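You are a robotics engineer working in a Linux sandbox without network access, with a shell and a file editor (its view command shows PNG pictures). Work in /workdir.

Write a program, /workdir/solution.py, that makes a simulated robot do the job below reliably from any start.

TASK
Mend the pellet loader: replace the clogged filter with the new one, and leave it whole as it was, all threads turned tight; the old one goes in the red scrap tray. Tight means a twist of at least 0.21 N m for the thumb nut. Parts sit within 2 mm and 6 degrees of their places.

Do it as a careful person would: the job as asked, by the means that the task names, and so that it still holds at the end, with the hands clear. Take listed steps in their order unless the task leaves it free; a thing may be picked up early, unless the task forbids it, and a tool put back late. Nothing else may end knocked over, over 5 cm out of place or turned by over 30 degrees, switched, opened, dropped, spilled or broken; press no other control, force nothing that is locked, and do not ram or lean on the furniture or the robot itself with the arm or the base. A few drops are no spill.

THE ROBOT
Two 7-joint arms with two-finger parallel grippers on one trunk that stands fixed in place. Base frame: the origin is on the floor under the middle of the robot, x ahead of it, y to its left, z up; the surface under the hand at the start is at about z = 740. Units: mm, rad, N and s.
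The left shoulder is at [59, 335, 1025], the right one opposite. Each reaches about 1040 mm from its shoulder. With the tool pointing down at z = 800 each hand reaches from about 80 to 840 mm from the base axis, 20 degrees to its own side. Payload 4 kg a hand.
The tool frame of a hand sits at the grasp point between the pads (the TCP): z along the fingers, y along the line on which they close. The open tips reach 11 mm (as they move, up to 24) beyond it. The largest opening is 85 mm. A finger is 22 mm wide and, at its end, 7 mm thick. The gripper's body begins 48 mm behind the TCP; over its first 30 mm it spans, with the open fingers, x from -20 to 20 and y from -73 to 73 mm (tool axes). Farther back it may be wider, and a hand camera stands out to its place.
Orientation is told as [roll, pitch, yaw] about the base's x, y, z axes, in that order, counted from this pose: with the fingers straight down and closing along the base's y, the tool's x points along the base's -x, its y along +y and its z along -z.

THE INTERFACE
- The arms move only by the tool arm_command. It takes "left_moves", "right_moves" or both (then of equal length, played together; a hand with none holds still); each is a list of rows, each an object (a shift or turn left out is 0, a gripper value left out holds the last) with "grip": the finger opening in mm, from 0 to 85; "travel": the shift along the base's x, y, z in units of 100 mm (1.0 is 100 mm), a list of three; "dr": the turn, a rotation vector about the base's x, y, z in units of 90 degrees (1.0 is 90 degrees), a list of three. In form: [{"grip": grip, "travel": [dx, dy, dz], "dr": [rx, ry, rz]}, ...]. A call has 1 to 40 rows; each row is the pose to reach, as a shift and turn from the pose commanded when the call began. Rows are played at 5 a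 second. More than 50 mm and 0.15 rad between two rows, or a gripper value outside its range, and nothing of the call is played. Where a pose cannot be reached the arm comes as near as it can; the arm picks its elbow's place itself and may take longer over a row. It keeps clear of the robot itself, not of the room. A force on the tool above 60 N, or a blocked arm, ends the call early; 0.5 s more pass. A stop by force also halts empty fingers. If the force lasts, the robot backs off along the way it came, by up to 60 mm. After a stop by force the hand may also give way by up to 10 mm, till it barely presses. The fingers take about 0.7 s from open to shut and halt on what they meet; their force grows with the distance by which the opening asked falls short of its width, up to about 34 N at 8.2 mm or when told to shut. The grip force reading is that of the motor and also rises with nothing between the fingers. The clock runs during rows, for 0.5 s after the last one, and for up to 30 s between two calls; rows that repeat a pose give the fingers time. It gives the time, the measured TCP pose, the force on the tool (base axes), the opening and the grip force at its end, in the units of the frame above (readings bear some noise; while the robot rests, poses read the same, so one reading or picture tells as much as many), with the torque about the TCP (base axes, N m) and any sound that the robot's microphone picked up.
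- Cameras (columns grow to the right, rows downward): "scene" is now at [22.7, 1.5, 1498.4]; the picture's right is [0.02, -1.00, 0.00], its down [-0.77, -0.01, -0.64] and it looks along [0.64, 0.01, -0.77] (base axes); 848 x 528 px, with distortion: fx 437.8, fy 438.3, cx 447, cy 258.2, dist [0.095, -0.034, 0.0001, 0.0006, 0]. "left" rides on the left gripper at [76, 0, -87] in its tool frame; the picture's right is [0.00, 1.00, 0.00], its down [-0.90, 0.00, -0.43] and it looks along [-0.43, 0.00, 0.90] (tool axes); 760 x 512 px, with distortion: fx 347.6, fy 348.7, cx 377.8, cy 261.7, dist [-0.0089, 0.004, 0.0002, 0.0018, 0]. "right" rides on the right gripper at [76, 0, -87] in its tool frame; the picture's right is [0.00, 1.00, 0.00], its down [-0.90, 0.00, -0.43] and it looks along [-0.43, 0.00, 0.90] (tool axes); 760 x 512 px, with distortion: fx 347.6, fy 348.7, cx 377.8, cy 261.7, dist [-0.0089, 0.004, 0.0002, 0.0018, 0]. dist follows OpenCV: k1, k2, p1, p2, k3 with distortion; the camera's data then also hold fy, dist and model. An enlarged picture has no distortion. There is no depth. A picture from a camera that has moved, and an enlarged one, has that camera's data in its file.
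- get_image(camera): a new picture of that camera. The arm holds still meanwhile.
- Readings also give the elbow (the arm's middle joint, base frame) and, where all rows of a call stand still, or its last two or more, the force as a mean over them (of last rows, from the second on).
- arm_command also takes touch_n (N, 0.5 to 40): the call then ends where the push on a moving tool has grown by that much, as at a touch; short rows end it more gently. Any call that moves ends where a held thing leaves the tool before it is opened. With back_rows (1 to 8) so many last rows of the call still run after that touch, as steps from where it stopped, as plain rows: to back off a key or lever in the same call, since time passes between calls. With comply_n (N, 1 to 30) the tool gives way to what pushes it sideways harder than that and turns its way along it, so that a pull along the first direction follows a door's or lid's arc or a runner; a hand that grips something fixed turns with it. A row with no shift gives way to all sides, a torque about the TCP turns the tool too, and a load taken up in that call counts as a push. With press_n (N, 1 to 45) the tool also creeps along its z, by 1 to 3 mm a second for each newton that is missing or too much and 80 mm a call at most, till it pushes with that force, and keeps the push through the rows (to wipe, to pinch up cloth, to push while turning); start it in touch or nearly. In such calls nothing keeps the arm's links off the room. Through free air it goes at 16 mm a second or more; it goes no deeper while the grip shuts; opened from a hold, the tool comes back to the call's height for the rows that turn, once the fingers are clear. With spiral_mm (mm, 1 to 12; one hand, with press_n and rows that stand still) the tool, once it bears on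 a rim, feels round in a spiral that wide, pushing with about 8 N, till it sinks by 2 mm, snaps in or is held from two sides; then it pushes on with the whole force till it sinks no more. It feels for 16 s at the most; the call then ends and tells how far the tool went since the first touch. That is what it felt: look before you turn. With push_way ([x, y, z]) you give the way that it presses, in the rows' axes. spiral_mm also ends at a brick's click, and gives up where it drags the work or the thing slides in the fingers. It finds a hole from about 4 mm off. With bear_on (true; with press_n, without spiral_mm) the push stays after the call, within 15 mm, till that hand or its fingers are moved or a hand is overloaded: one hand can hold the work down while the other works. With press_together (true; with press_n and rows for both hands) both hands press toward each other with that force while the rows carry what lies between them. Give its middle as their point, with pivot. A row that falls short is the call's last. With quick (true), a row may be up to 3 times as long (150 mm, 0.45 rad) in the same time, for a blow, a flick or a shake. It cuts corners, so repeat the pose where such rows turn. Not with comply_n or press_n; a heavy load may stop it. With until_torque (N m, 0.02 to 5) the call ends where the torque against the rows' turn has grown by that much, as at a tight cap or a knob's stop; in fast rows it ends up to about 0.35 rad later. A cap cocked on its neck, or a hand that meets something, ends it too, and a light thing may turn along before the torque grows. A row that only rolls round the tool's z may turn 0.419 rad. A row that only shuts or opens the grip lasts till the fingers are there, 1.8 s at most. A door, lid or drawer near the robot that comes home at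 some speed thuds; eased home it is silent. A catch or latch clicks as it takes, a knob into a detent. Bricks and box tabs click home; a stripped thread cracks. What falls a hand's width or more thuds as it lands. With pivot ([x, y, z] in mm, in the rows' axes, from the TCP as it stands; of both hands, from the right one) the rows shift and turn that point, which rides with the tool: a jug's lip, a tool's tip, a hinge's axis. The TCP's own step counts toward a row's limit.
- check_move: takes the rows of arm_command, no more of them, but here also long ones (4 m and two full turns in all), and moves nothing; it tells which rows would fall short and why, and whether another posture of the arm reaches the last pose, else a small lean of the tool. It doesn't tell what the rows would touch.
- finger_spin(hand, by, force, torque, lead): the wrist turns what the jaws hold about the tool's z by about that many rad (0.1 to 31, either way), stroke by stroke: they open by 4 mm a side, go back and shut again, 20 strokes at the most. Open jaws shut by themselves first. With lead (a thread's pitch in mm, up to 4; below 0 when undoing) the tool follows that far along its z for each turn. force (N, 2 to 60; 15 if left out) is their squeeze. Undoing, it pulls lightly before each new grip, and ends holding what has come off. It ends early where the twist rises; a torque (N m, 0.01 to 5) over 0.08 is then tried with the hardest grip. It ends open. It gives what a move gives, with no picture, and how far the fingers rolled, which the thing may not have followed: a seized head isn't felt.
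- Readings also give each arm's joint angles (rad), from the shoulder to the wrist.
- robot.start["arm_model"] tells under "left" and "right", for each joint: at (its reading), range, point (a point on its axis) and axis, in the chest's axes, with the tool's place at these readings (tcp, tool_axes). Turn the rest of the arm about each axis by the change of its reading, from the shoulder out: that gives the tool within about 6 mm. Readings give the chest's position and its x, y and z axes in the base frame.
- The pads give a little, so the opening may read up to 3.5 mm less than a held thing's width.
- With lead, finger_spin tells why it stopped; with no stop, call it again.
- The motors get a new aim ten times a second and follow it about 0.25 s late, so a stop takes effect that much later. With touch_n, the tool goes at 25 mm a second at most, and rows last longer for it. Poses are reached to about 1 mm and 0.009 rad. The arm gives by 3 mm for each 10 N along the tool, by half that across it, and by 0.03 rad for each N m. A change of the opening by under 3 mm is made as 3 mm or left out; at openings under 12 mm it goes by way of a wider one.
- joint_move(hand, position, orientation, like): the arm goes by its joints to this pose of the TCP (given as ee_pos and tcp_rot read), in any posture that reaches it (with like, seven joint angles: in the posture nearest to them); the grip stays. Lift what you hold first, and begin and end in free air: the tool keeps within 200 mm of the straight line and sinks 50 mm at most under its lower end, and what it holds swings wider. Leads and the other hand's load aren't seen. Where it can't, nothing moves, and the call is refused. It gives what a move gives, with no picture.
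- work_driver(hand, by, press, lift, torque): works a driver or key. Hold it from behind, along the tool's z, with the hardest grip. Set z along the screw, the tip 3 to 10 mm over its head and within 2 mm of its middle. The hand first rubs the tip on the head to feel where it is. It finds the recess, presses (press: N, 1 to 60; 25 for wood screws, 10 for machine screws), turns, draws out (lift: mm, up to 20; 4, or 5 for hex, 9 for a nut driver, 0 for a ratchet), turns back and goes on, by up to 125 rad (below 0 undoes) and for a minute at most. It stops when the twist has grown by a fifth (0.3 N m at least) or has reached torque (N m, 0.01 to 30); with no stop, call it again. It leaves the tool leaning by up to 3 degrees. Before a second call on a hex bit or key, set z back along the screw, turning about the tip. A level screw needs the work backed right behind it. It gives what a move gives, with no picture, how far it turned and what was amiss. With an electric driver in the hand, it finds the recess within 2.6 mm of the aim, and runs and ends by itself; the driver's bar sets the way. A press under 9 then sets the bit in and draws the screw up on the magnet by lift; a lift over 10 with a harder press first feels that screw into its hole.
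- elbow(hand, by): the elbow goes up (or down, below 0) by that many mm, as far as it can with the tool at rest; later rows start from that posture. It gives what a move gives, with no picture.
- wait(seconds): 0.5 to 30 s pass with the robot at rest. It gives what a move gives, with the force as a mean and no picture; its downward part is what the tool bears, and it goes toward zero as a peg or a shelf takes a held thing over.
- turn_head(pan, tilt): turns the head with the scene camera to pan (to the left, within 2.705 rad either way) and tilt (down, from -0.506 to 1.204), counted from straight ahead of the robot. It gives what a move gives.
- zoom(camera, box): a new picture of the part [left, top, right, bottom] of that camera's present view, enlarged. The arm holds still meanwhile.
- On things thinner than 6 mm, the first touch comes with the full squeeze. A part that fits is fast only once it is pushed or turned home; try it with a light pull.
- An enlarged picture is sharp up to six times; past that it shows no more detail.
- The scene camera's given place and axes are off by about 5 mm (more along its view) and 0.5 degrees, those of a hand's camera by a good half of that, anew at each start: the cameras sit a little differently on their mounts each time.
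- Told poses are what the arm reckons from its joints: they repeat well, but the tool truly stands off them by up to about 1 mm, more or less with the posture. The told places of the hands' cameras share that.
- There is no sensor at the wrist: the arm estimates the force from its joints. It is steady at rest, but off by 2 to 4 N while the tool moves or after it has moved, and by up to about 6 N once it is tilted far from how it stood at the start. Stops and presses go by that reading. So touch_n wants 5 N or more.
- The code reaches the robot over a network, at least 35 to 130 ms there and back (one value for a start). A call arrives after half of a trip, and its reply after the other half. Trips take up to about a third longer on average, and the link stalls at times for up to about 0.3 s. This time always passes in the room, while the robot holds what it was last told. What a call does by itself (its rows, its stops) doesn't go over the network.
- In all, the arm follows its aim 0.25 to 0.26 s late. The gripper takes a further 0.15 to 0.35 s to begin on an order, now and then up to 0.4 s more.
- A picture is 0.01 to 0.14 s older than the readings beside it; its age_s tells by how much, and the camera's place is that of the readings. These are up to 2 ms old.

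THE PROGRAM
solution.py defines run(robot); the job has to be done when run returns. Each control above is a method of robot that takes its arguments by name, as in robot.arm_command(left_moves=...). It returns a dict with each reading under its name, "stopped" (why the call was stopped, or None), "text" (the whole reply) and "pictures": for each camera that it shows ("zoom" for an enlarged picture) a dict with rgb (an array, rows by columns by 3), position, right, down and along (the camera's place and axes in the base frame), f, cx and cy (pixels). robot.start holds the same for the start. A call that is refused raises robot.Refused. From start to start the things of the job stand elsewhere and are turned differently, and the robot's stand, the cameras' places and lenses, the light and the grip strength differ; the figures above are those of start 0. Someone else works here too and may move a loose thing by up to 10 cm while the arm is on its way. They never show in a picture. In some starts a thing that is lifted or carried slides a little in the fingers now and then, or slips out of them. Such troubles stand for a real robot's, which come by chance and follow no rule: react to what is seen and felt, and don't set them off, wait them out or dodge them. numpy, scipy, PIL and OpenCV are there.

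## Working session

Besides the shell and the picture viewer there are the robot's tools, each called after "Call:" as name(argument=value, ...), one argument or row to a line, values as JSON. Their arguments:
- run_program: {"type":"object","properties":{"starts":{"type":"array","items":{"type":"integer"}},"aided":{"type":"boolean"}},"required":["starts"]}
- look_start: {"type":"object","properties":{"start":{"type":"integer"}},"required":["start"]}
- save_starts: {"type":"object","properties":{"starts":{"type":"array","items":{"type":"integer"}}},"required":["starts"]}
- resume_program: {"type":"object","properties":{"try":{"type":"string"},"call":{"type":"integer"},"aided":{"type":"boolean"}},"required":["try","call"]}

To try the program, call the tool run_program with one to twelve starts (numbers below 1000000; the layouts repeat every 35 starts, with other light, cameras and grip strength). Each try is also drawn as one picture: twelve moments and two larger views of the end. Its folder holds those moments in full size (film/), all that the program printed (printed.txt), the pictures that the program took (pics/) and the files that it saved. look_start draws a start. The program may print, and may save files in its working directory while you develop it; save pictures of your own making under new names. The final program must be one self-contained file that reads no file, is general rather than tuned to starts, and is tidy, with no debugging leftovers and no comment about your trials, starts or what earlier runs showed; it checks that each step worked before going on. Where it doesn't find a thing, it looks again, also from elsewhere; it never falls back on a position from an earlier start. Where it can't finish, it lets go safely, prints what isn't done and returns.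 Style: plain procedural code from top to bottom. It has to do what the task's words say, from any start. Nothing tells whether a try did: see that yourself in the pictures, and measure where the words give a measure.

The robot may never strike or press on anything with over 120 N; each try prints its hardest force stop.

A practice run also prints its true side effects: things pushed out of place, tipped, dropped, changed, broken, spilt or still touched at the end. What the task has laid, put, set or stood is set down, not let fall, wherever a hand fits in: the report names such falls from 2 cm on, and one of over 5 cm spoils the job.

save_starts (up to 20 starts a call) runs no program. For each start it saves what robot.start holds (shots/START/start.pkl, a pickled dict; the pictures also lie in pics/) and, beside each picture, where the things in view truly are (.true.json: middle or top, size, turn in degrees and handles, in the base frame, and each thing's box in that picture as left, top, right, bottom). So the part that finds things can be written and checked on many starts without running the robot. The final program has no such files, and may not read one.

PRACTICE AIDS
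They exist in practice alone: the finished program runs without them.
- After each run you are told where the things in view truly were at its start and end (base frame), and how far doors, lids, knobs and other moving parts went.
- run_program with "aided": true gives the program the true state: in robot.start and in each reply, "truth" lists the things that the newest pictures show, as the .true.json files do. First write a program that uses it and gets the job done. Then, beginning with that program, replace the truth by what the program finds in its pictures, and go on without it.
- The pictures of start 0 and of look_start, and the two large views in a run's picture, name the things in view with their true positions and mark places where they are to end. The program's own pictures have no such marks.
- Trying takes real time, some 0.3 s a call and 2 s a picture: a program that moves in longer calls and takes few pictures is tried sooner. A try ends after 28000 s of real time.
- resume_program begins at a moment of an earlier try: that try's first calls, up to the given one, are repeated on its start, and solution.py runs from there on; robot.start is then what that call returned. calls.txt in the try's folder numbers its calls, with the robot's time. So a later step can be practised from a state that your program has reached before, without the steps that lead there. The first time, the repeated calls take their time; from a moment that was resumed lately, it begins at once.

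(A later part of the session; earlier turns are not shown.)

```bash
cd /workdir && ls -la . src dev runs
```

```text
.:
total 48
drwxr-xr-x  8 agent agent 4096 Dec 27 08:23 .
drwxr-xr-x 22 root  root  4096 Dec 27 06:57 ..
drwxr-xr-x  2 agent agent 4096 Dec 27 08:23 dev
drwxr-xr-x  2 agent agent 4096 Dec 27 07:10 pics
drwxr-xr-x 17 agent agent 4096 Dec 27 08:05 runs
drwxr-xr-x 37 agent agent 4096 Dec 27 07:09 shots
-rw-r--r--  1 agent agent 6227 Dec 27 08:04 solution.py
drwxr-xr-x  2 agent agent 4096 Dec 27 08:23 src
drwxr-xr-x  3 agent agent 4096 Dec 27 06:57 start0
-rw-r--r--  1 agent agent  402 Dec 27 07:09 tab.py

dev:
total 44
drwxr-xr-x 2 agent agent 4096 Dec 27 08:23 .
drwxr-xr-x 8 agent agent 4096 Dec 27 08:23 ..
-rw-r--r-- 1 agent agent 2244 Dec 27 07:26 e1.py
-rw-r--r-- 1 agent agent  229 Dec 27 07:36 e2.py
-rw-r--r-- 1 agent agent 2908 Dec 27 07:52 e3.py
-rw-r--r-- 1 agent agent 2441 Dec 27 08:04 e4.py
-rw-r--r-- 1 agent agent 3550 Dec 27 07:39 lib0.py
-rw-r--r-- 1 agent agent 3786 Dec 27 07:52 lib1.py
-rw-r--r-- 1 agent agent  496 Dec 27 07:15 mont.py
-rw-r--r-- 1 agent agent  888 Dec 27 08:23 t1.py
-rw-r--r-- 1 agent agent  904 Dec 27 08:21 vis0.py

runs:
total 68
drwxr-xr-x 17 agent agent 4096 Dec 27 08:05 .
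drwxr-xr-x  8 agent agent 4096 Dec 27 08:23 ..
drwxr-xr-x  3 agent agent 4096 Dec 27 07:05 002_start1
drwxr-xr-x  4 agent agent 4096 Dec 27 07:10 004_start1
drwxr-xr-x  4 agent agent 4096 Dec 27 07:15 005_start0
drwxr-xr-x  4 agent agent 4096 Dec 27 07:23 006_start0
drwxr-xr-x  4 agent agent 4096 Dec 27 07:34 007_start0
drwxr-xr-x  4 agent agent 4096 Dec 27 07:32 007_start28
drwxr-xr-x  4 agent agent 4096 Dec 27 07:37 008_start0
drwxr-xr-x  4 agent agent 4096 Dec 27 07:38 008_start1
drwxr-xr-x  4 agent agent 4096 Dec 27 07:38 008_start2
drwxr-xr-x  4 agent agent 4096 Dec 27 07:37 008_start3
drwxr-xr-x  4 agent agent 4096 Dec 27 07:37 008_start4
drwxr-xr-x  4 agent agent 4096 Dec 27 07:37 008_start5
drwxr-xr-x  4 agent agent 4096 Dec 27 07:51 009_start0
drwxr-xr-x  4 agent agent 4096 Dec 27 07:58 010_start0
drwxr-xr-x  4 agent agent 4096 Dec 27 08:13 011_start0

src:
total 24
drwxr-xr-x 2 agent agent  4096 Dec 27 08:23 .
drwxr-xr-x 8 agent agent  4096 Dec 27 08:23 ..
-rw-r--r-- 1 agent agent  3196 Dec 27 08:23 a_head.py
-rw-r--r-- 1 agent agent 12287 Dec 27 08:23 c_vision.py
```

```bash
cd /workdir && cat src/a_head.py && cat src/c_vision.py
```

```text
"""Changes the filter of the pellet loader.

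The thumb nuts, the lid and the filter cover come off and are parked on the table, the clogged
filter goes into the scrap tray, the new one goes in, and everything is put back and tightened.

A hand's state is [x, y, z, heading, tilt]: the point between the finger tips, the direction in
which its camera stands out, and how far the fingers lean that way. A thing's pose is the middle
of its foot ("at") and its rotation ("rot"). Units: mm, rad, N.
"""
import cv2
import numpy as np
from scipy.optimize import least_squares
from scipy.spatial.transform import Rotation

TABLE = 740.0
TIP = 23.7              # finger tips beyond the TCP, nearly shut
DOWN = np.diag([-1.0, 1.0, -1.0])
UP = np.array([0.0, 0.0, 1.0])

STUD_CIRCLE = 80.0
STUD_ANGLES = np.radians([0, 120, 240])
STUD_TOP = TABLE + 95
PITCH = 1.25
THREAD = 7.5            # how far a nut rises before it is free

# seat: height of the foot in the loader; entry: height of the foot as it meets spigot, bore or stud;
# hold: height of the finger tips over the foot; solids: cylinders (x, y, radius, bottom, top).
FILTER = dict(height=72, width=55, hold=50, seat=TABLE + 14, entry=TABLE + 27, solids=[(0, 0, 28, 0, 72)])
PARTS = {
    "nut": dict(height=18, width=29.5, hold=6, seat=TABLE + 85, entry=STUD_TOP, solids=[(0, 0, 15, 0, 18)]),
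    "lid": dict(height=63, width=34, hold=45, seat=TABLE + 80, entry=STUD_TOP,
                solids=[(0, 0, 68, 0, 5), (0, 0, 37, 5, 38), (0, 0, 17, 38, 63)]
                + [(STUD_CIRCLE * np.cos(a), STUD_CIRCLE * np.sin(a), 18, 0, 5) for a in STUD_ANGLES]),
    "cover": dict(height=29, width=22, hold=17, seat=TABLE + 78, entry=TABLE + 86,
                  solids=[(0, 0, 28, 0, 13), (0, 0, 11, 13, 29)]),
    "old filter": FILTER,
    "new filter": FILTER,
    "tray": dict(height=35, solids=[(x, y, 42, 0, 35) for x in (-42, 0, 42) for y in (-28, 28)]),
}

world = {}


def turn(vector):
    return Rotation.from_rotvec(vector).as_matrix()


def toward(angle):
    return np.stack([np.cos(angle), np.sin(angle), 0 * angle], -1)


def wrap(angle, period=2 * np.pi):
    return (angle + period / 2) % period - period / 2


def yaw_of(rot):
    return np.arctan2(rot[1, 0], rot[0, 0])


def thing_at(kind, at, yaw=0.0):
    return {"kind": kind, "at": np.array(at, float), "rot": turn(UP * yaw)}


def tool_axes(state):
    return Rotation.from_euler("yz", [state[4], state[3] + np.pi]).as_matrix() @ DOWN


def gripper_boxes(width):
    """Fingers, links, body and camera as boxes (low corner, high corner) in tool axes from the tips."""
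    half = width / 2
    tip = np.sqrt(57.5 ** 2 - (half - 5.5) ** 2) - 33 - TIP
    side = [((-11, half, tip - 10), (11, half + 8, tip)),
            ((-12, half, tip - 40), (12, half + 14, tip - 10)),
            ((-15, half, tip - 60), (15, half + 32, tip - 40)),
            ((-20, min(half, 25), -100), (20, min(half + 36, 73), tip - 60))]
    other = [((a[0], -b[1], a[2]), (b[0], -a[1], b[2])) for a, b in side]
    return np.array(side + other + [((-20, -40, -100), (20, 40, -72)), ((-45, -45, -200), (45, 45, -100)),
                                    ((55, -20, -150), (100, 20, -100))], float)


# ---------------------------------------------------------------- pictures

def project(pic, points):
    d = np.asarray(points, float) - pic["position"]
    depth = np.maximum(d @ pic["along"], 1.0)
    x, y = np.clip(d @ pic["right"] / depth, -1.5, 1.5), np.clip(d @ pic["down"] / depth, -1.5, 1.5)
    k1, k2, p1, p2, k3 = pic.get("dist", np.zeros(5))
    r = x * x + y * y
    gain = 1 + r * (k1 + r * (k2 + r * k3))
    x, y = x * gain + 2 * p1 * x * y + p2 * (r + 2 * x * x), y * gain + p1 * (r + 2 * y * y) + 2 * p2 * x * y
    return np.stack([pic["cx"] + pic["f"] * x, pic["cy"] + pic.get("fy", pic["f"]) * y], -1)


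def sample(image, pixels):
    pixels = pixels.astype(np.float32)
    return cv2.remap(image, pixels[..., 0], pixels[..., 1], cv2.INTER_LINEAR)


def corrected(pic, fix):
    """The picture with its camera shifted and turned by fix, given in the camera's own axes."""
    axes = np.stack([pic["right"], pic["down"], pic["along"]], 1)
    right, down, along = (axes @ turn(fix[3:])).T
    return dict(pic, position=pic["position"] + axes @ fix[:3], right=right, down=down, along=along)


def prepared(pic, tip=None, axes=None, width=None):
    """Adds log colours and the mask of pixels that a hand's own fingers leave free."""
    free = np.ones(pic["rgb"].shape[:2], np.float32)
    free[:2] = free[-2:] = free[:, :2] = free[:, -2:] = 0
    if tip is not None:
        for low, high in gripper_boxes(width)[:9]:
            corners = np.stack(np.meshgrid(*zip(low - 0.7, high + 0.7)), -1).reshape(-1, 3)
            cv2.fillConvexPoly(free, cv2.convexHull(project(pic, tip + corners @ axes.T).astype(np.int32)), 0)
    return dict(pic, free=free, log=np.log(cv2.GaussianBlur(pic["rgb"].astype(np.float32), (0, 0), 0.8) + 8))


def shade(pic, kind):
    """A picture in which things of this kind are brighter than what lies round them."""
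    red, green, blue = np.moveaxis(pic["log"], -1, 0)
    if kind in ("old filter", "new filter"):
        return blue - (red + green) / 2
    if kind == "cover":
        return np.minimum(red - green, 1.5 * (green - blue))
    if kind == "tray":
        return red - green - np.maximum(green - blue, 0)
    return -(red + green + blue) / 3


def from_above(pic, image, middle, z, half, step):
    """The level plane at height z as seen in the picture: points, values and where it is in view."""
    line = np.arange(-half, half + step / 2, step)
    x, y = np.meshgrid(middle[0] + line, middle[1] + line, indexing="ij")
    points = np.stack([x, y, np.full_like(x, z)], -1)
    pixels = project(pic, points)
    return points, sample(image, pixels), (sample(pic["free"], pixels) > 0.99).astype(np.float32)


def ring_contrast(values, seen, step, inner, outer):
    """How much brighter the inner ring (radii in mm) is than the outer one, round each point."""
    line = np.arange(-int(outer[1] / step), int(outer[1] / step) + 1) * step
    radius = np.hypot(*np.meshgrid(line, line))
    means, enough = [], True
    for low, high in (inner, outer):
        kernel = ((radius >= low) & (radius <= high)).astype(np.float32)
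        share = cv2.filter2D(seen, -1, kernel / kernel.sum(), borderType=cv2.BORDER_CONSTANT)
        total = cv2.filter2D(values * seen, -1, kernel / kernel.sum(), borderType=cv2.BORDER_CONSTANT)
        means.append(total / np.maximum(share, 0.01))
        enough = enough & (share > 0.45)
    return np.where(enough, means[0] - means[1], 0).astype(np.float32)


# ---------------------------------------------------------------- fitting outlines

def wall(xy, bottom, top):
    """Edge points of an upright wall along a counter-clockwise line: x, y, bottom, top, outward normal."""
    along = np.gradient(xy, axis=0)
    along /= np.linalg.norm(along, axis=1, keepdims=True)
    return np.column_stack([xy, np.full(len(xy), bottom), np.full(len(xy), top), along[:, 1], -along[:, 0]])


def round_wall(radius, bottom, top, count=60, middle=(0, 0), hole=False, lobes=0.0):
    angle = np.linspace(0, 2 * np.pi, count, endpoint=False) * (-1 if hole else 1)
    return wall(middle + (radius + lobes * np.cos(8 * angle))[:, None] * toward(angle)[:, :2], bottom, top)


def outline(kind):
    if kind == "nut":
        return round_wall(13.8, 7.2, 17.6, 96, lobes=1.15)
    if kind == "cover":
        return round_wall(28, 8, 13, 90)
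    if kind == "lid":
        walls = [round_wall(17, 49, 60.5, 30)]
        for angle in STUD_ANGLES:
            spin = turn(UP * angle)[:2, :2].T
            walls.append(wall(68 * toward(angle + np.linspace(0.24, 1.85, 24))[:, :2], 0.5, 4.7))
            walls.append(round_wall(5.4, 5, 5, 14, STUD_CIRCLE * toward(angle)[:2], hole=True))
            for a, b in (((70, -12), (92, -12)), ((94, -10), (94, 10)), ((92, 12), (70, 12))):
                walls.append(wall(np.linspace(a, b, 8) @ spin, 0.5, 4.7))
        return np.vstack(walls)
    return np.vstack([round_wall(28, 67, 72, 90), round_wall(14, 67, 70.7, 40, hole=True)])


def edge_profiles(pic, thing, reach):
    """Outline points of a thing, their pixels and pixel normals, and the edge strength across them."""
    model, at, rot = outline(thing["kind"]), thing["at"], thing["rot"]
    normals = np.column_stack([model[:, 4:], np.zeros(len(model))])
    eye = (pic["position"] - at) @ rot
    facing = ((eye[:2] - model[:, :2]) * normals[:, :2]).sum(1) > 0
    local = np.column_stack([model[:, :2], np.where(facing, model[:, 2], model[:, 3])])
    points = at + local @ rot.T
    pixels = project(pic, points)
    along = project(pic, points + 0.1 * np.cross(UP, normals) @ rot.T) - pixels
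    across = np.column_stack([-along[:, 1], along[:, 0]]) / (np.linalg.norm(along, axis=1, keepdims=True) + 1e-9)
    across *= np.sign((across * (project(pic, points + 0.1 * normals @ rot.T) - pixels)).sum(1))[:, None]
    scale = pic["f"] / np.linalg.norm(points.mean(0) - pic["position"])
    gap = int(max(2, 0.8 * scale))
    count = int(max(3, 2 * reach * scale))
    offsets = 0.5 * np.arange(-count - gap, count + gap + 1)
    line = pixels[:, None] + offsets[:, None] * across[:, None]
    if thing["kind"] == "lid":
        values = sample(pic["log"], line)
        step = values[:, :-2 * gap] - values[:, 2 * gap:]
        strength = np.abs(step.mean(2)) + 1.5 * np.abs(step[..., 1] - step[..., 0])
    else:
        values = sample(shade(pic, thing["kind"]), line)
        strength = values[:, :-2 * gap] - values[:, 2 * gap:]
    free = sample(pic["free"], line) > 0.99
    seen = free[:, count - 1:count + 2 * gap + 2].all(1)
    strength = strength * free[:, :-2 * gap] * free[:, 2 * gap:]
    return local[seen], pixels[seen], across[seen], strength[seen], offsets[gap:-gap], scale


def moved(thing, axes, change):
    """The thing shifted along and turned about these axes; it turns about the middle of its top."""
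    rot = turn(axes @ change[3:]) @ thing["rot"]
    lever = PARTS[thing["kind"]]["height"] * UP
    return dict(thing, at=thing["at"] + axes @ change[:3] + (thing["rot"] - rot) @ lever, rot=rot)


def fit(pic, thing, spread=(9, 9, 0, 0, 0, 1), axes=np.eye(3), reaches=(4, 2.5, 1.5, 1, 1)):
    """Draws the thing's outline onto the picture's edges; spread tells how freely it may shift and turn.

    The result's "match" is the share of the outline in view that lies on an edge."""
    spread, change = np.array(spread, float), np.zeros(6)
    for reach in reaches:
        now = moved(thing, axes, change * spread)
        local, pixels, across, strength, offsets, scale = edge_profiles(pic, now, reach)
        if len(local) < 20:
            return dict(thing, match=0.0)
        rows = np.arange(len(local))
        best = np.argmax(strength * (1 - 0.4 * (offsets / offsets[-1]) ** 2), 1).clip(1, len(offsets) - 2)
        left, peak, right = (strength[rows, best + k] for k in (-1, 0, 1))
        found = offsets[best] + 0.25 * np.clip((right - left) / np.maximum(2 * peak - left - right, 1e-6), -2, 2)
        clear = (peak > 0.04) & (peak >= left) & (peak >= right)
        slopes = []
        for nudge in np.eye(6) * 0.001:
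            other = moved(thing, axes, (change + nudge) * spread)
            slopes.append(((project(pic, other["at"] + local @ other["rot"].T) - pixels) * across).sum(1) / 0.001)
        slopes, step, width = np.array(slopes).T, np.zeros(6), max(0.7, 0.3 * reach * scale)
        for _ in range(6):
            weight = clear * np.minimum(peak / 0.15, 1) / (1 + ((found - slopes @ step) / width) ** 2) ** 2 / width ** 2
            step = np.linalg.solve((slopes.T * weight) @ slopes + np.eye(6), (slopes.T * weight) @ found - change)
        change += step
    match = np.mean(clear & (np.abs(found - slopes @ step) < max(0.8, 0.45 * scale)))
    return dict(moved(thing, axes, change * spread), match=match)


def best_fit(pic, thing, **options):
    """Like fit, but first tries every way round that a nut or the lid may be turned."""
    period, count = {"nut": (np.pi / 4, 4), "lid": (2 * np.pi / 3, 40)}.get(thing["kind"], (0, 1))
    turned = [dict(thing, rot=thing["rot"] @ turn(UP * period * (k / count - 0.5))) for k in range(count)]
    if count > 4:
        turned.sort(key=lambda t: -np.clip(edge_profiles(pic, t, 2.5)[3], 0, 0.2).max(1).sum())
    return max((fit(pic, t, **options) for t in turned[:4]), key=lambda t: t["match"])


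# ---------------------------------------------------------------- finding things

# Height over the foot, inner and outer ring, least contrast between them.
SPOTS = {"nut": (14, (0, 12), (18, 24), 0.25), "lid": (57, (0, 15), (21, 28), 0.25),
         "cover": (12, (0, 25), (32, 40), 0.15), "old filter": (70, (16, 27), (32, 40), 0.1),
         "new filter": (70, (16, 27), (32, 40), 0.35)}


def spots(pic, kind, middle, half, foot):
    """Places, best first, where the picture has a patch of this kind's size and colour."""
    height, inner, outer, least = SPOTS[kind]
    step = 1.5 if half < 250 else 2.5
    points, values, seen = from_above(pic, shade(pic, kind), middle, foot + height, half + outer[1], step)
    score = ring_contrast(values, seen, step, inner, outer)
    peaks = (score > least) & (score == cv2.dilate(score, np.ones((int(30 / step) | 1,) * 2)))
    peaks &= np.linalg.norm(points[..., :2] - middle[:2], axis=-1) <= half
    order = np.argsort(-score[peaks])[:12]
    return [dict(thing_at(kind, p - height * UP), contrast=s) for p, s in zip(points[peaks][order], score[peaks][order])]


def standing(pic, kind, middle, half, foot=TABLE):
    """All upright things of this kind that the picture shows round a place."""
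    found = [best_fit(pic, spot) for spot in spots(pic, kind, middle, half, foot)]
    return [thing for thing in found if thing["match"] > 0.55]


def spot_tray(pic, middle, half):
    points, values, seen = from_above(pic, shade(pic, "tray"), middle, TABLE + 20, half, 2.5)
    red = cv2.morphologyEx(((values > 0.5) * seen).astype(np.uint8), cv2.MORPH_CLOSE, np.ones((5, 5)))
    count, labels, stats, _ = cv2.connectedComponentsWithStats(red)
    if count < 2:
        return None
    patch = points[labels == 1 + np.argmax(stats[1:, cv2.CC_STAT_AREA])][:, :2]
    centre, size, angle = cv2.minAreaRect(patch.astype(np.float32))
    if not (110 < min(size) < 165 and 140 < max(size) < 195):
        return None
    return thing_at("tray", [*centre, TABLE], np.radians(angle + (90 if size[1] > size[0] else 0)))


def spot_loader(pic, middle, half):
    """The closed loader, by its three dark nuts round the dark knob: its middle, yaw and how clear it is."""
    scores = []
    for kind in ("nut", "lid"):
        height, inner, outer, _ = SPOTS[kind]
        points, values, seen = from_above(pic, shade(pic, kind), middle, PARTS[kind]["seat"] + height, half, 2.5)
        scores.append(np.sqrt(ring_contrast(values, seen, 2.5, inner, outer).clip(0.01, 2)))
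    best = (0, None, None)
    for yaw in np.radians(np.arange(-60, 60, 2)):
        total = scores[1].copy()
        for shift in np.round(toward(yaw + STUD_ANGLES)[:, :2] * STUD_CIRCLE / 2.5).astype(int):
            total *= np.roll(scores[0], -shift, (0, 1))
        index = np.unravel_index(np.argmax(total), total.shape)
        if total[index] > best[0]:
            best = (total[index], points[index] * [1, 1, 0], yaw)
    return best[1], best[2], np.sqrt(best[0])
```

```bash
cd /workdir && cat dev/lib1.py && cat dev/e4.py && cat dev/vis0.py && cat dev/t1.py
```

```text
import numpy as np, cv2, pickle, time
from scipy.spatial.transform import Rotation as Rot
np.set_printoptions(precision=3, suppress=True, linewidth=160)
R0=np.diag([-1.,1,-1])
G={}
def aim(hd,tilt=0): return Rot.from_euler('yz',[tilt,hd+np.pi]).as_matrix()@R0
def note(r):
    if 'left_ee_pos' in r: G['r']=r
    return r
def pose(h):
    r=G['r']; return np.array(r[h+'_ee_pos'],float), Rot.from_euler('xyz',r[h+'_tcp_rot']).as_matrix()@R0
def tcp(s):
    R=aim(s[3],s[4]); return s[:3]-23.7*R[:,2],R
def meas(h,near=0):
    p,R=pose(h); hd=np.arctan2(R[0,1],-R[1,1]); hd+=2*np.pi*np.round((near-hd)/2/np.pi)
    return np.array([*(p+23.7*R[:,2]),hd,np.arcsin(R[2,0])])
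def sync(h):
    G['cmd'][h]=pose(h); G['s'][h]=meas(h,G['s'][h][3])
def init(robot):
    G['robot']=robot; note(robot.start if 'left_ee_pos' in robot.start else robot.wait(seconds=0.5)); G['cmd']={}; G['s']={}
    for h in('left','right'):
        q=G['r'][h+'_joint angles']; G['s'][h]=np.array([0,0,0,-q[6]-q[0]-q[2]*np.cos(q[1]),0]); sync(h)
def show(h,tag=''):
    r=G['r']; print(tag,'t',r['clock'],'m',np.round(meas(h,G['s'][h][3]),2),'c',np.round(G['s'][h],2),'F',r[h+'_contact_force'],'T',r[h+'_ft_torque'],'w',r[h+'_grip_width'],'ff',r[h+'_finger_force'],(r['stopped'] or '')[:90],[x for x in extra(r) if not x.startswith('stopped')] or '')
def extra(r): return [l for l in r['text'].split('\n') if not l.startswith(('left','right','chest','head','clock','truth'))]
def play(h,way,**kw):
    p0,Rc=G['cmd'][h]; rows=[]; prev=np.zeros(3)
    for s,g in way:
        p,R=tcp(s); w=Rot.from_matrix(R@Rc.T).as_rotvec(); n=np.linalg.norm(w)
        if n>1e-6: w=min([w+k*2*np.pi*w/n for k in(-1,0,1)],key=lambda v:np.linalg.norm(v-prev))
        prev=w; x={'travel':list((p-p0)/100),'dr':list(w/(np.pi/2))}
        if g is not None: x['grip']=float(g)
        rows.append(x)
    r=note(G['robot'].arm_command(**{h+'_moves':rows},**kw))
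    a,b=G['s'][h],np.array(way[-1][0],float)
    if r['stopped'] or 'press_n' in kw:
        m=meas(h,(a[3]+b[3])/2); W=np.array([1,1,1,100,100.]); d=(b-a)*W
        if r['stopped'] and 'line' in r['stopped'] and d@d>1: G['s'][h]=a+(b-a)*(((m-a)*W)@d)/(d@d); G['cmd'][h]=tcp(G['s'][h])
        else: G['s'][h]=m; sync(h)
    else: G['s'][h]=b; G['cmd'][h]=tcp(b)
    return r
def line(a,b,step=40,turn=.14):
    n=max(1,int(np.ceil(max(np.linalg.norm((b-a)[:3])/step,np.linalg.norm((b-a)[3:])/turn))))
    return [a+(b-a)*k/n for k in range(1,n+1)]
def go(h,xy=None,z=None,hd=None,tilt=None,grip=None,step=40,turn=.14,hold=0,**kw):
    a=G['s'][h]; b=a.copy()
    if xy is not None: b[:2]=xy
    for i,v in((2,z),(3,hd),(4,tilt)):
        if v is not None: b[i]=v
    way=[(s,grip) for s in line(a,b,step,turn)+[b]*hold]
    for i in range(0,len(way),40):
        r=play(h,way[i:i+40],**kw)
        if r['stopped']: break
    return r
def pic(c): return G['robot'].get_image(camera=c)
def zoomat(c,P,half):
    cam=G['robot'].get_image(camera=c)['pictures'][c]
    d=np.array(P)-cam['position']; z=d@cam['along']
    u=cam['cx']+cam['f']*(d@cam['right'])/z; v=cam['cy']+cam['f']*(d@cam['down'])/z; s=half*cam['f']/z
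    H,W=cam['rgb'].shape[:2]
    return G['robot'].zoom(camera=c,box=[int(max(0,u-s*W/H)),int(max(0,v-s)),int(min(W,u+s*W/H)),int(min(H,v+s))])
def truth(name=None,cam='scene'):
    T=pic(cam)['truth']; return [t for t in T if name is None or name in t['name']]
def brief(T): return [(t['name'],t.get('centre'),t['size'],t['yaw'],t.get('tilt'),t.get('foot_top_z')) for t in T if 'tray' not in t['name'] and 'leaf' not in t['name']]
def jmove(h,s,like):
    s=np.array(s,float); p,R=tcp(s)
    r=note(G['robot'].joint_move(hand=h,position=list(p),orientation=list(Rot.from_matrix(R@R0.T).as_euler('xyz')),like=like)); G['cmd'][h]=(p,R); G['s'][h]=s; return r
def side(z,half):
    h='left'; go(h,z=960); go(h,[560,120]); zoomat('right',[560,120,960+z],half)
def trial(h,c,top,seat,offs,tag):
    for o in offs:
        go(h,c+o[:2],top,hd=o[2]); go(h,z=seat-5,step=4,touch_n=10); show(h,tag+' %s'%(o,)); go(h,z=top,step=10)
def run(robot):
    init(robot); h='left'; c=np.array([660.,150])
    try: jmove('right',[540,-60,900,1.4,1.2],[-0.3,.8,0,1.9,1.3,1.3,0]); show('right')
    except robot.Refused as e: print(e)
    go(h,[484,52],900,0,0,grip=80); go(h,z=790,step=20); go(h,grip=0); side(-15,50)
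    trial(h,c,880,804,[(6,0,0),(0,4,0),(-3,0,0),(2,0,0)],'filter')
    go(h,c,880); go(h,z=800,step=4,touch_n=10); show(h,'filter'); go(h,z=804); go(h,grip=70); go(h,z=900)
    go(h,[481,261],grip=45); go(h,z=756,step=20); go(h,grip=0); side(0,25)
    trial(h,c,855,834,[(6,0,0),(0,4,0),(-3,0,0),(2,0,0)],'cover')
    go(h,c,855); go(h,z=830,step=4,touch_n=10); show(h,'cover'); go(h,z=834); go(h,grip=40); go(h,z=900)
    go(h,[700.3,400.5],grip=55); go(h,z=787,step=20); go(h,grip=0); go(h,z=850,step=20); side(-15,70)
    trial(h,c,910,867,[(4,0,0),(0,3,0),(-2,0,0),(0,0,.04),(0,0,.02)],'lid')
    go(h,c,910,0); go(h,z=863,step=4,touch_n=10); show(h,'lid'); go(h,z=867); go(h,grip=50); go(h,z=920)
    print(brief(truth()))
    go(h,[559,352],grip=45); go(h,z=742,step=20); go(h,grip=0); side(7,16)
    s=c+[-40,69.3]
    trial(h,s,848,834,[(4,0,0),(0,3,0),(-2,0,0),(1,0,0),(0,0,0)],'nut')
    jmove('right',[400,-400,980,0,0],[0,.3,0,1.5,0,1.3,0])
    def nut(): return [(t['centre'],t['yaw'],t['tilt']) for t in truth('nut') if np.linalg.norm(t['centre'][:2]-s)<30]
    go(h,s,848,2.3,turn=.4); go(h,z=830,step=3); show(h,'on'); print(nut())
    for k in range(3):
        go(h,hd=2.3-1.6*(k+1),turn=.4); show(h,'in'); print(nut())
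    go(h,z=840); show(h,'pull'); go(h,z=833); go(h,grip=40); go(h,hd=2.3,turn=.4); go(h,grip=0); go(h,z=830,hd=-0.2,turn=.4); show(h,'in'); print(nut())
    go(h,z=828,grip=35); s0=G['s'][h].copy(); R=aim(s0[3])
    for k in range(4):
        play(h,[(s0+[*(R[:,0]*a-R[:,1]*b),0,0],None) for a,b in((10,9.5),(-10,9.5),(-10,-9.5),(10,-9.5))*5]+[(s0,None)]); show(h,'roll'); print(nut())
    go(h,z=827,hd=2,grip=40,turn=.4); go(h,grip=0); show(h,'grip')
    go(h,hd=-2,turn=.1,until_torque=0.15); show(h,'tight'); print(nut())
    for k in range(25):
        go(h,hd=G['s'][h][3]-.05); show(h,'more'); print(nut())
    go(h,grip=45); show(h,'open'); go(h,z=900)
import numpy as np, cv2, json
from PIL import Image
def load(f):
    d=json.load(open(f[:-4]+'.json')); p={k:(np.array(v,float) if isinstance(v,list) else v) for k,v in d.items()}
    p['rgb']=np.array(Image.open(f).convert('RGB')); return p
def project(pic,P):
    d=np.asarray(P,float)-pic['position']; z=d@pic['along']; x=d@pic['right']/z; y=d@pic['down']/z
    if pic.get('dist') is not None:
        k1,k2,p1,p2,k3=pic['dist']; r=x*x+y*y; g=1+r*(k1+r*(k2+r*k3))
        x,y=x*g+2*p1*x*y+p2*(r+2*x*x),y*g+p1*(r+2*y*y)+2*p2*x*y
    return np.stack([pic['cx']+pic['f']*x,pic['cy']+pic.get('fy',pic['f'])*y],-1)
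def ortho(pic,c,z,half,res,gamma=1):
    t=np.arange(-half,half+res/2,res); X,Y=np.meshgrid(c[0]-t,c[1]-t,indexing='ij')
    uv=project(pic,np.stack([X,Y,X*0+z],-1)).astype('f4')
    im=cv2.remap(pic['rgb'],uv[...,0],uv[...,1],cv2.INTER_CUBIC)
    return (255*(im/255.)**gamma).astype('u1')
import json,pickle,time
exec(open('src/a_head.py').read()+open('src/c_vision.py').read())
np.set_printoptions(precision=1,suppress=True,linewidth=200)
for s in range(35):
    d=pickle.load(open(f'shots/{s}/start.pkl','rb')); T={}
    for c in ['scene','left','right']:
        for t in json.load(open(f'shots/{s}/pics/000_{c}.true.json'))['things']: T[t['name']]=np.array(t.get('centre',t.get('top')))
    t0=time.time(); pic=prepared(d['pictures']['scene']); m=np.array([620.,0,0])
    c,y,q=spot_loader(pic,m,480); tr=spot_tray(pic,m,520)
    F=[(best_fit(pic,x),x['contrast']) for x in spots(pic,'new filter',m,480,TABLE)]
    print(s,(c-T['housing lid']+[13,0,0])[:2],round(np.degrees(y)),'%.2f'%q,'| tray',None if tr is None else (tr['at']-T['red scrap tray'])[:2],'|',[(str((f['at']-T['new filter'])[:2].round()),'%.2f %.2f'%(f['match'],k)) for f,k in F[:3]])
print(time.time()-t0)
```

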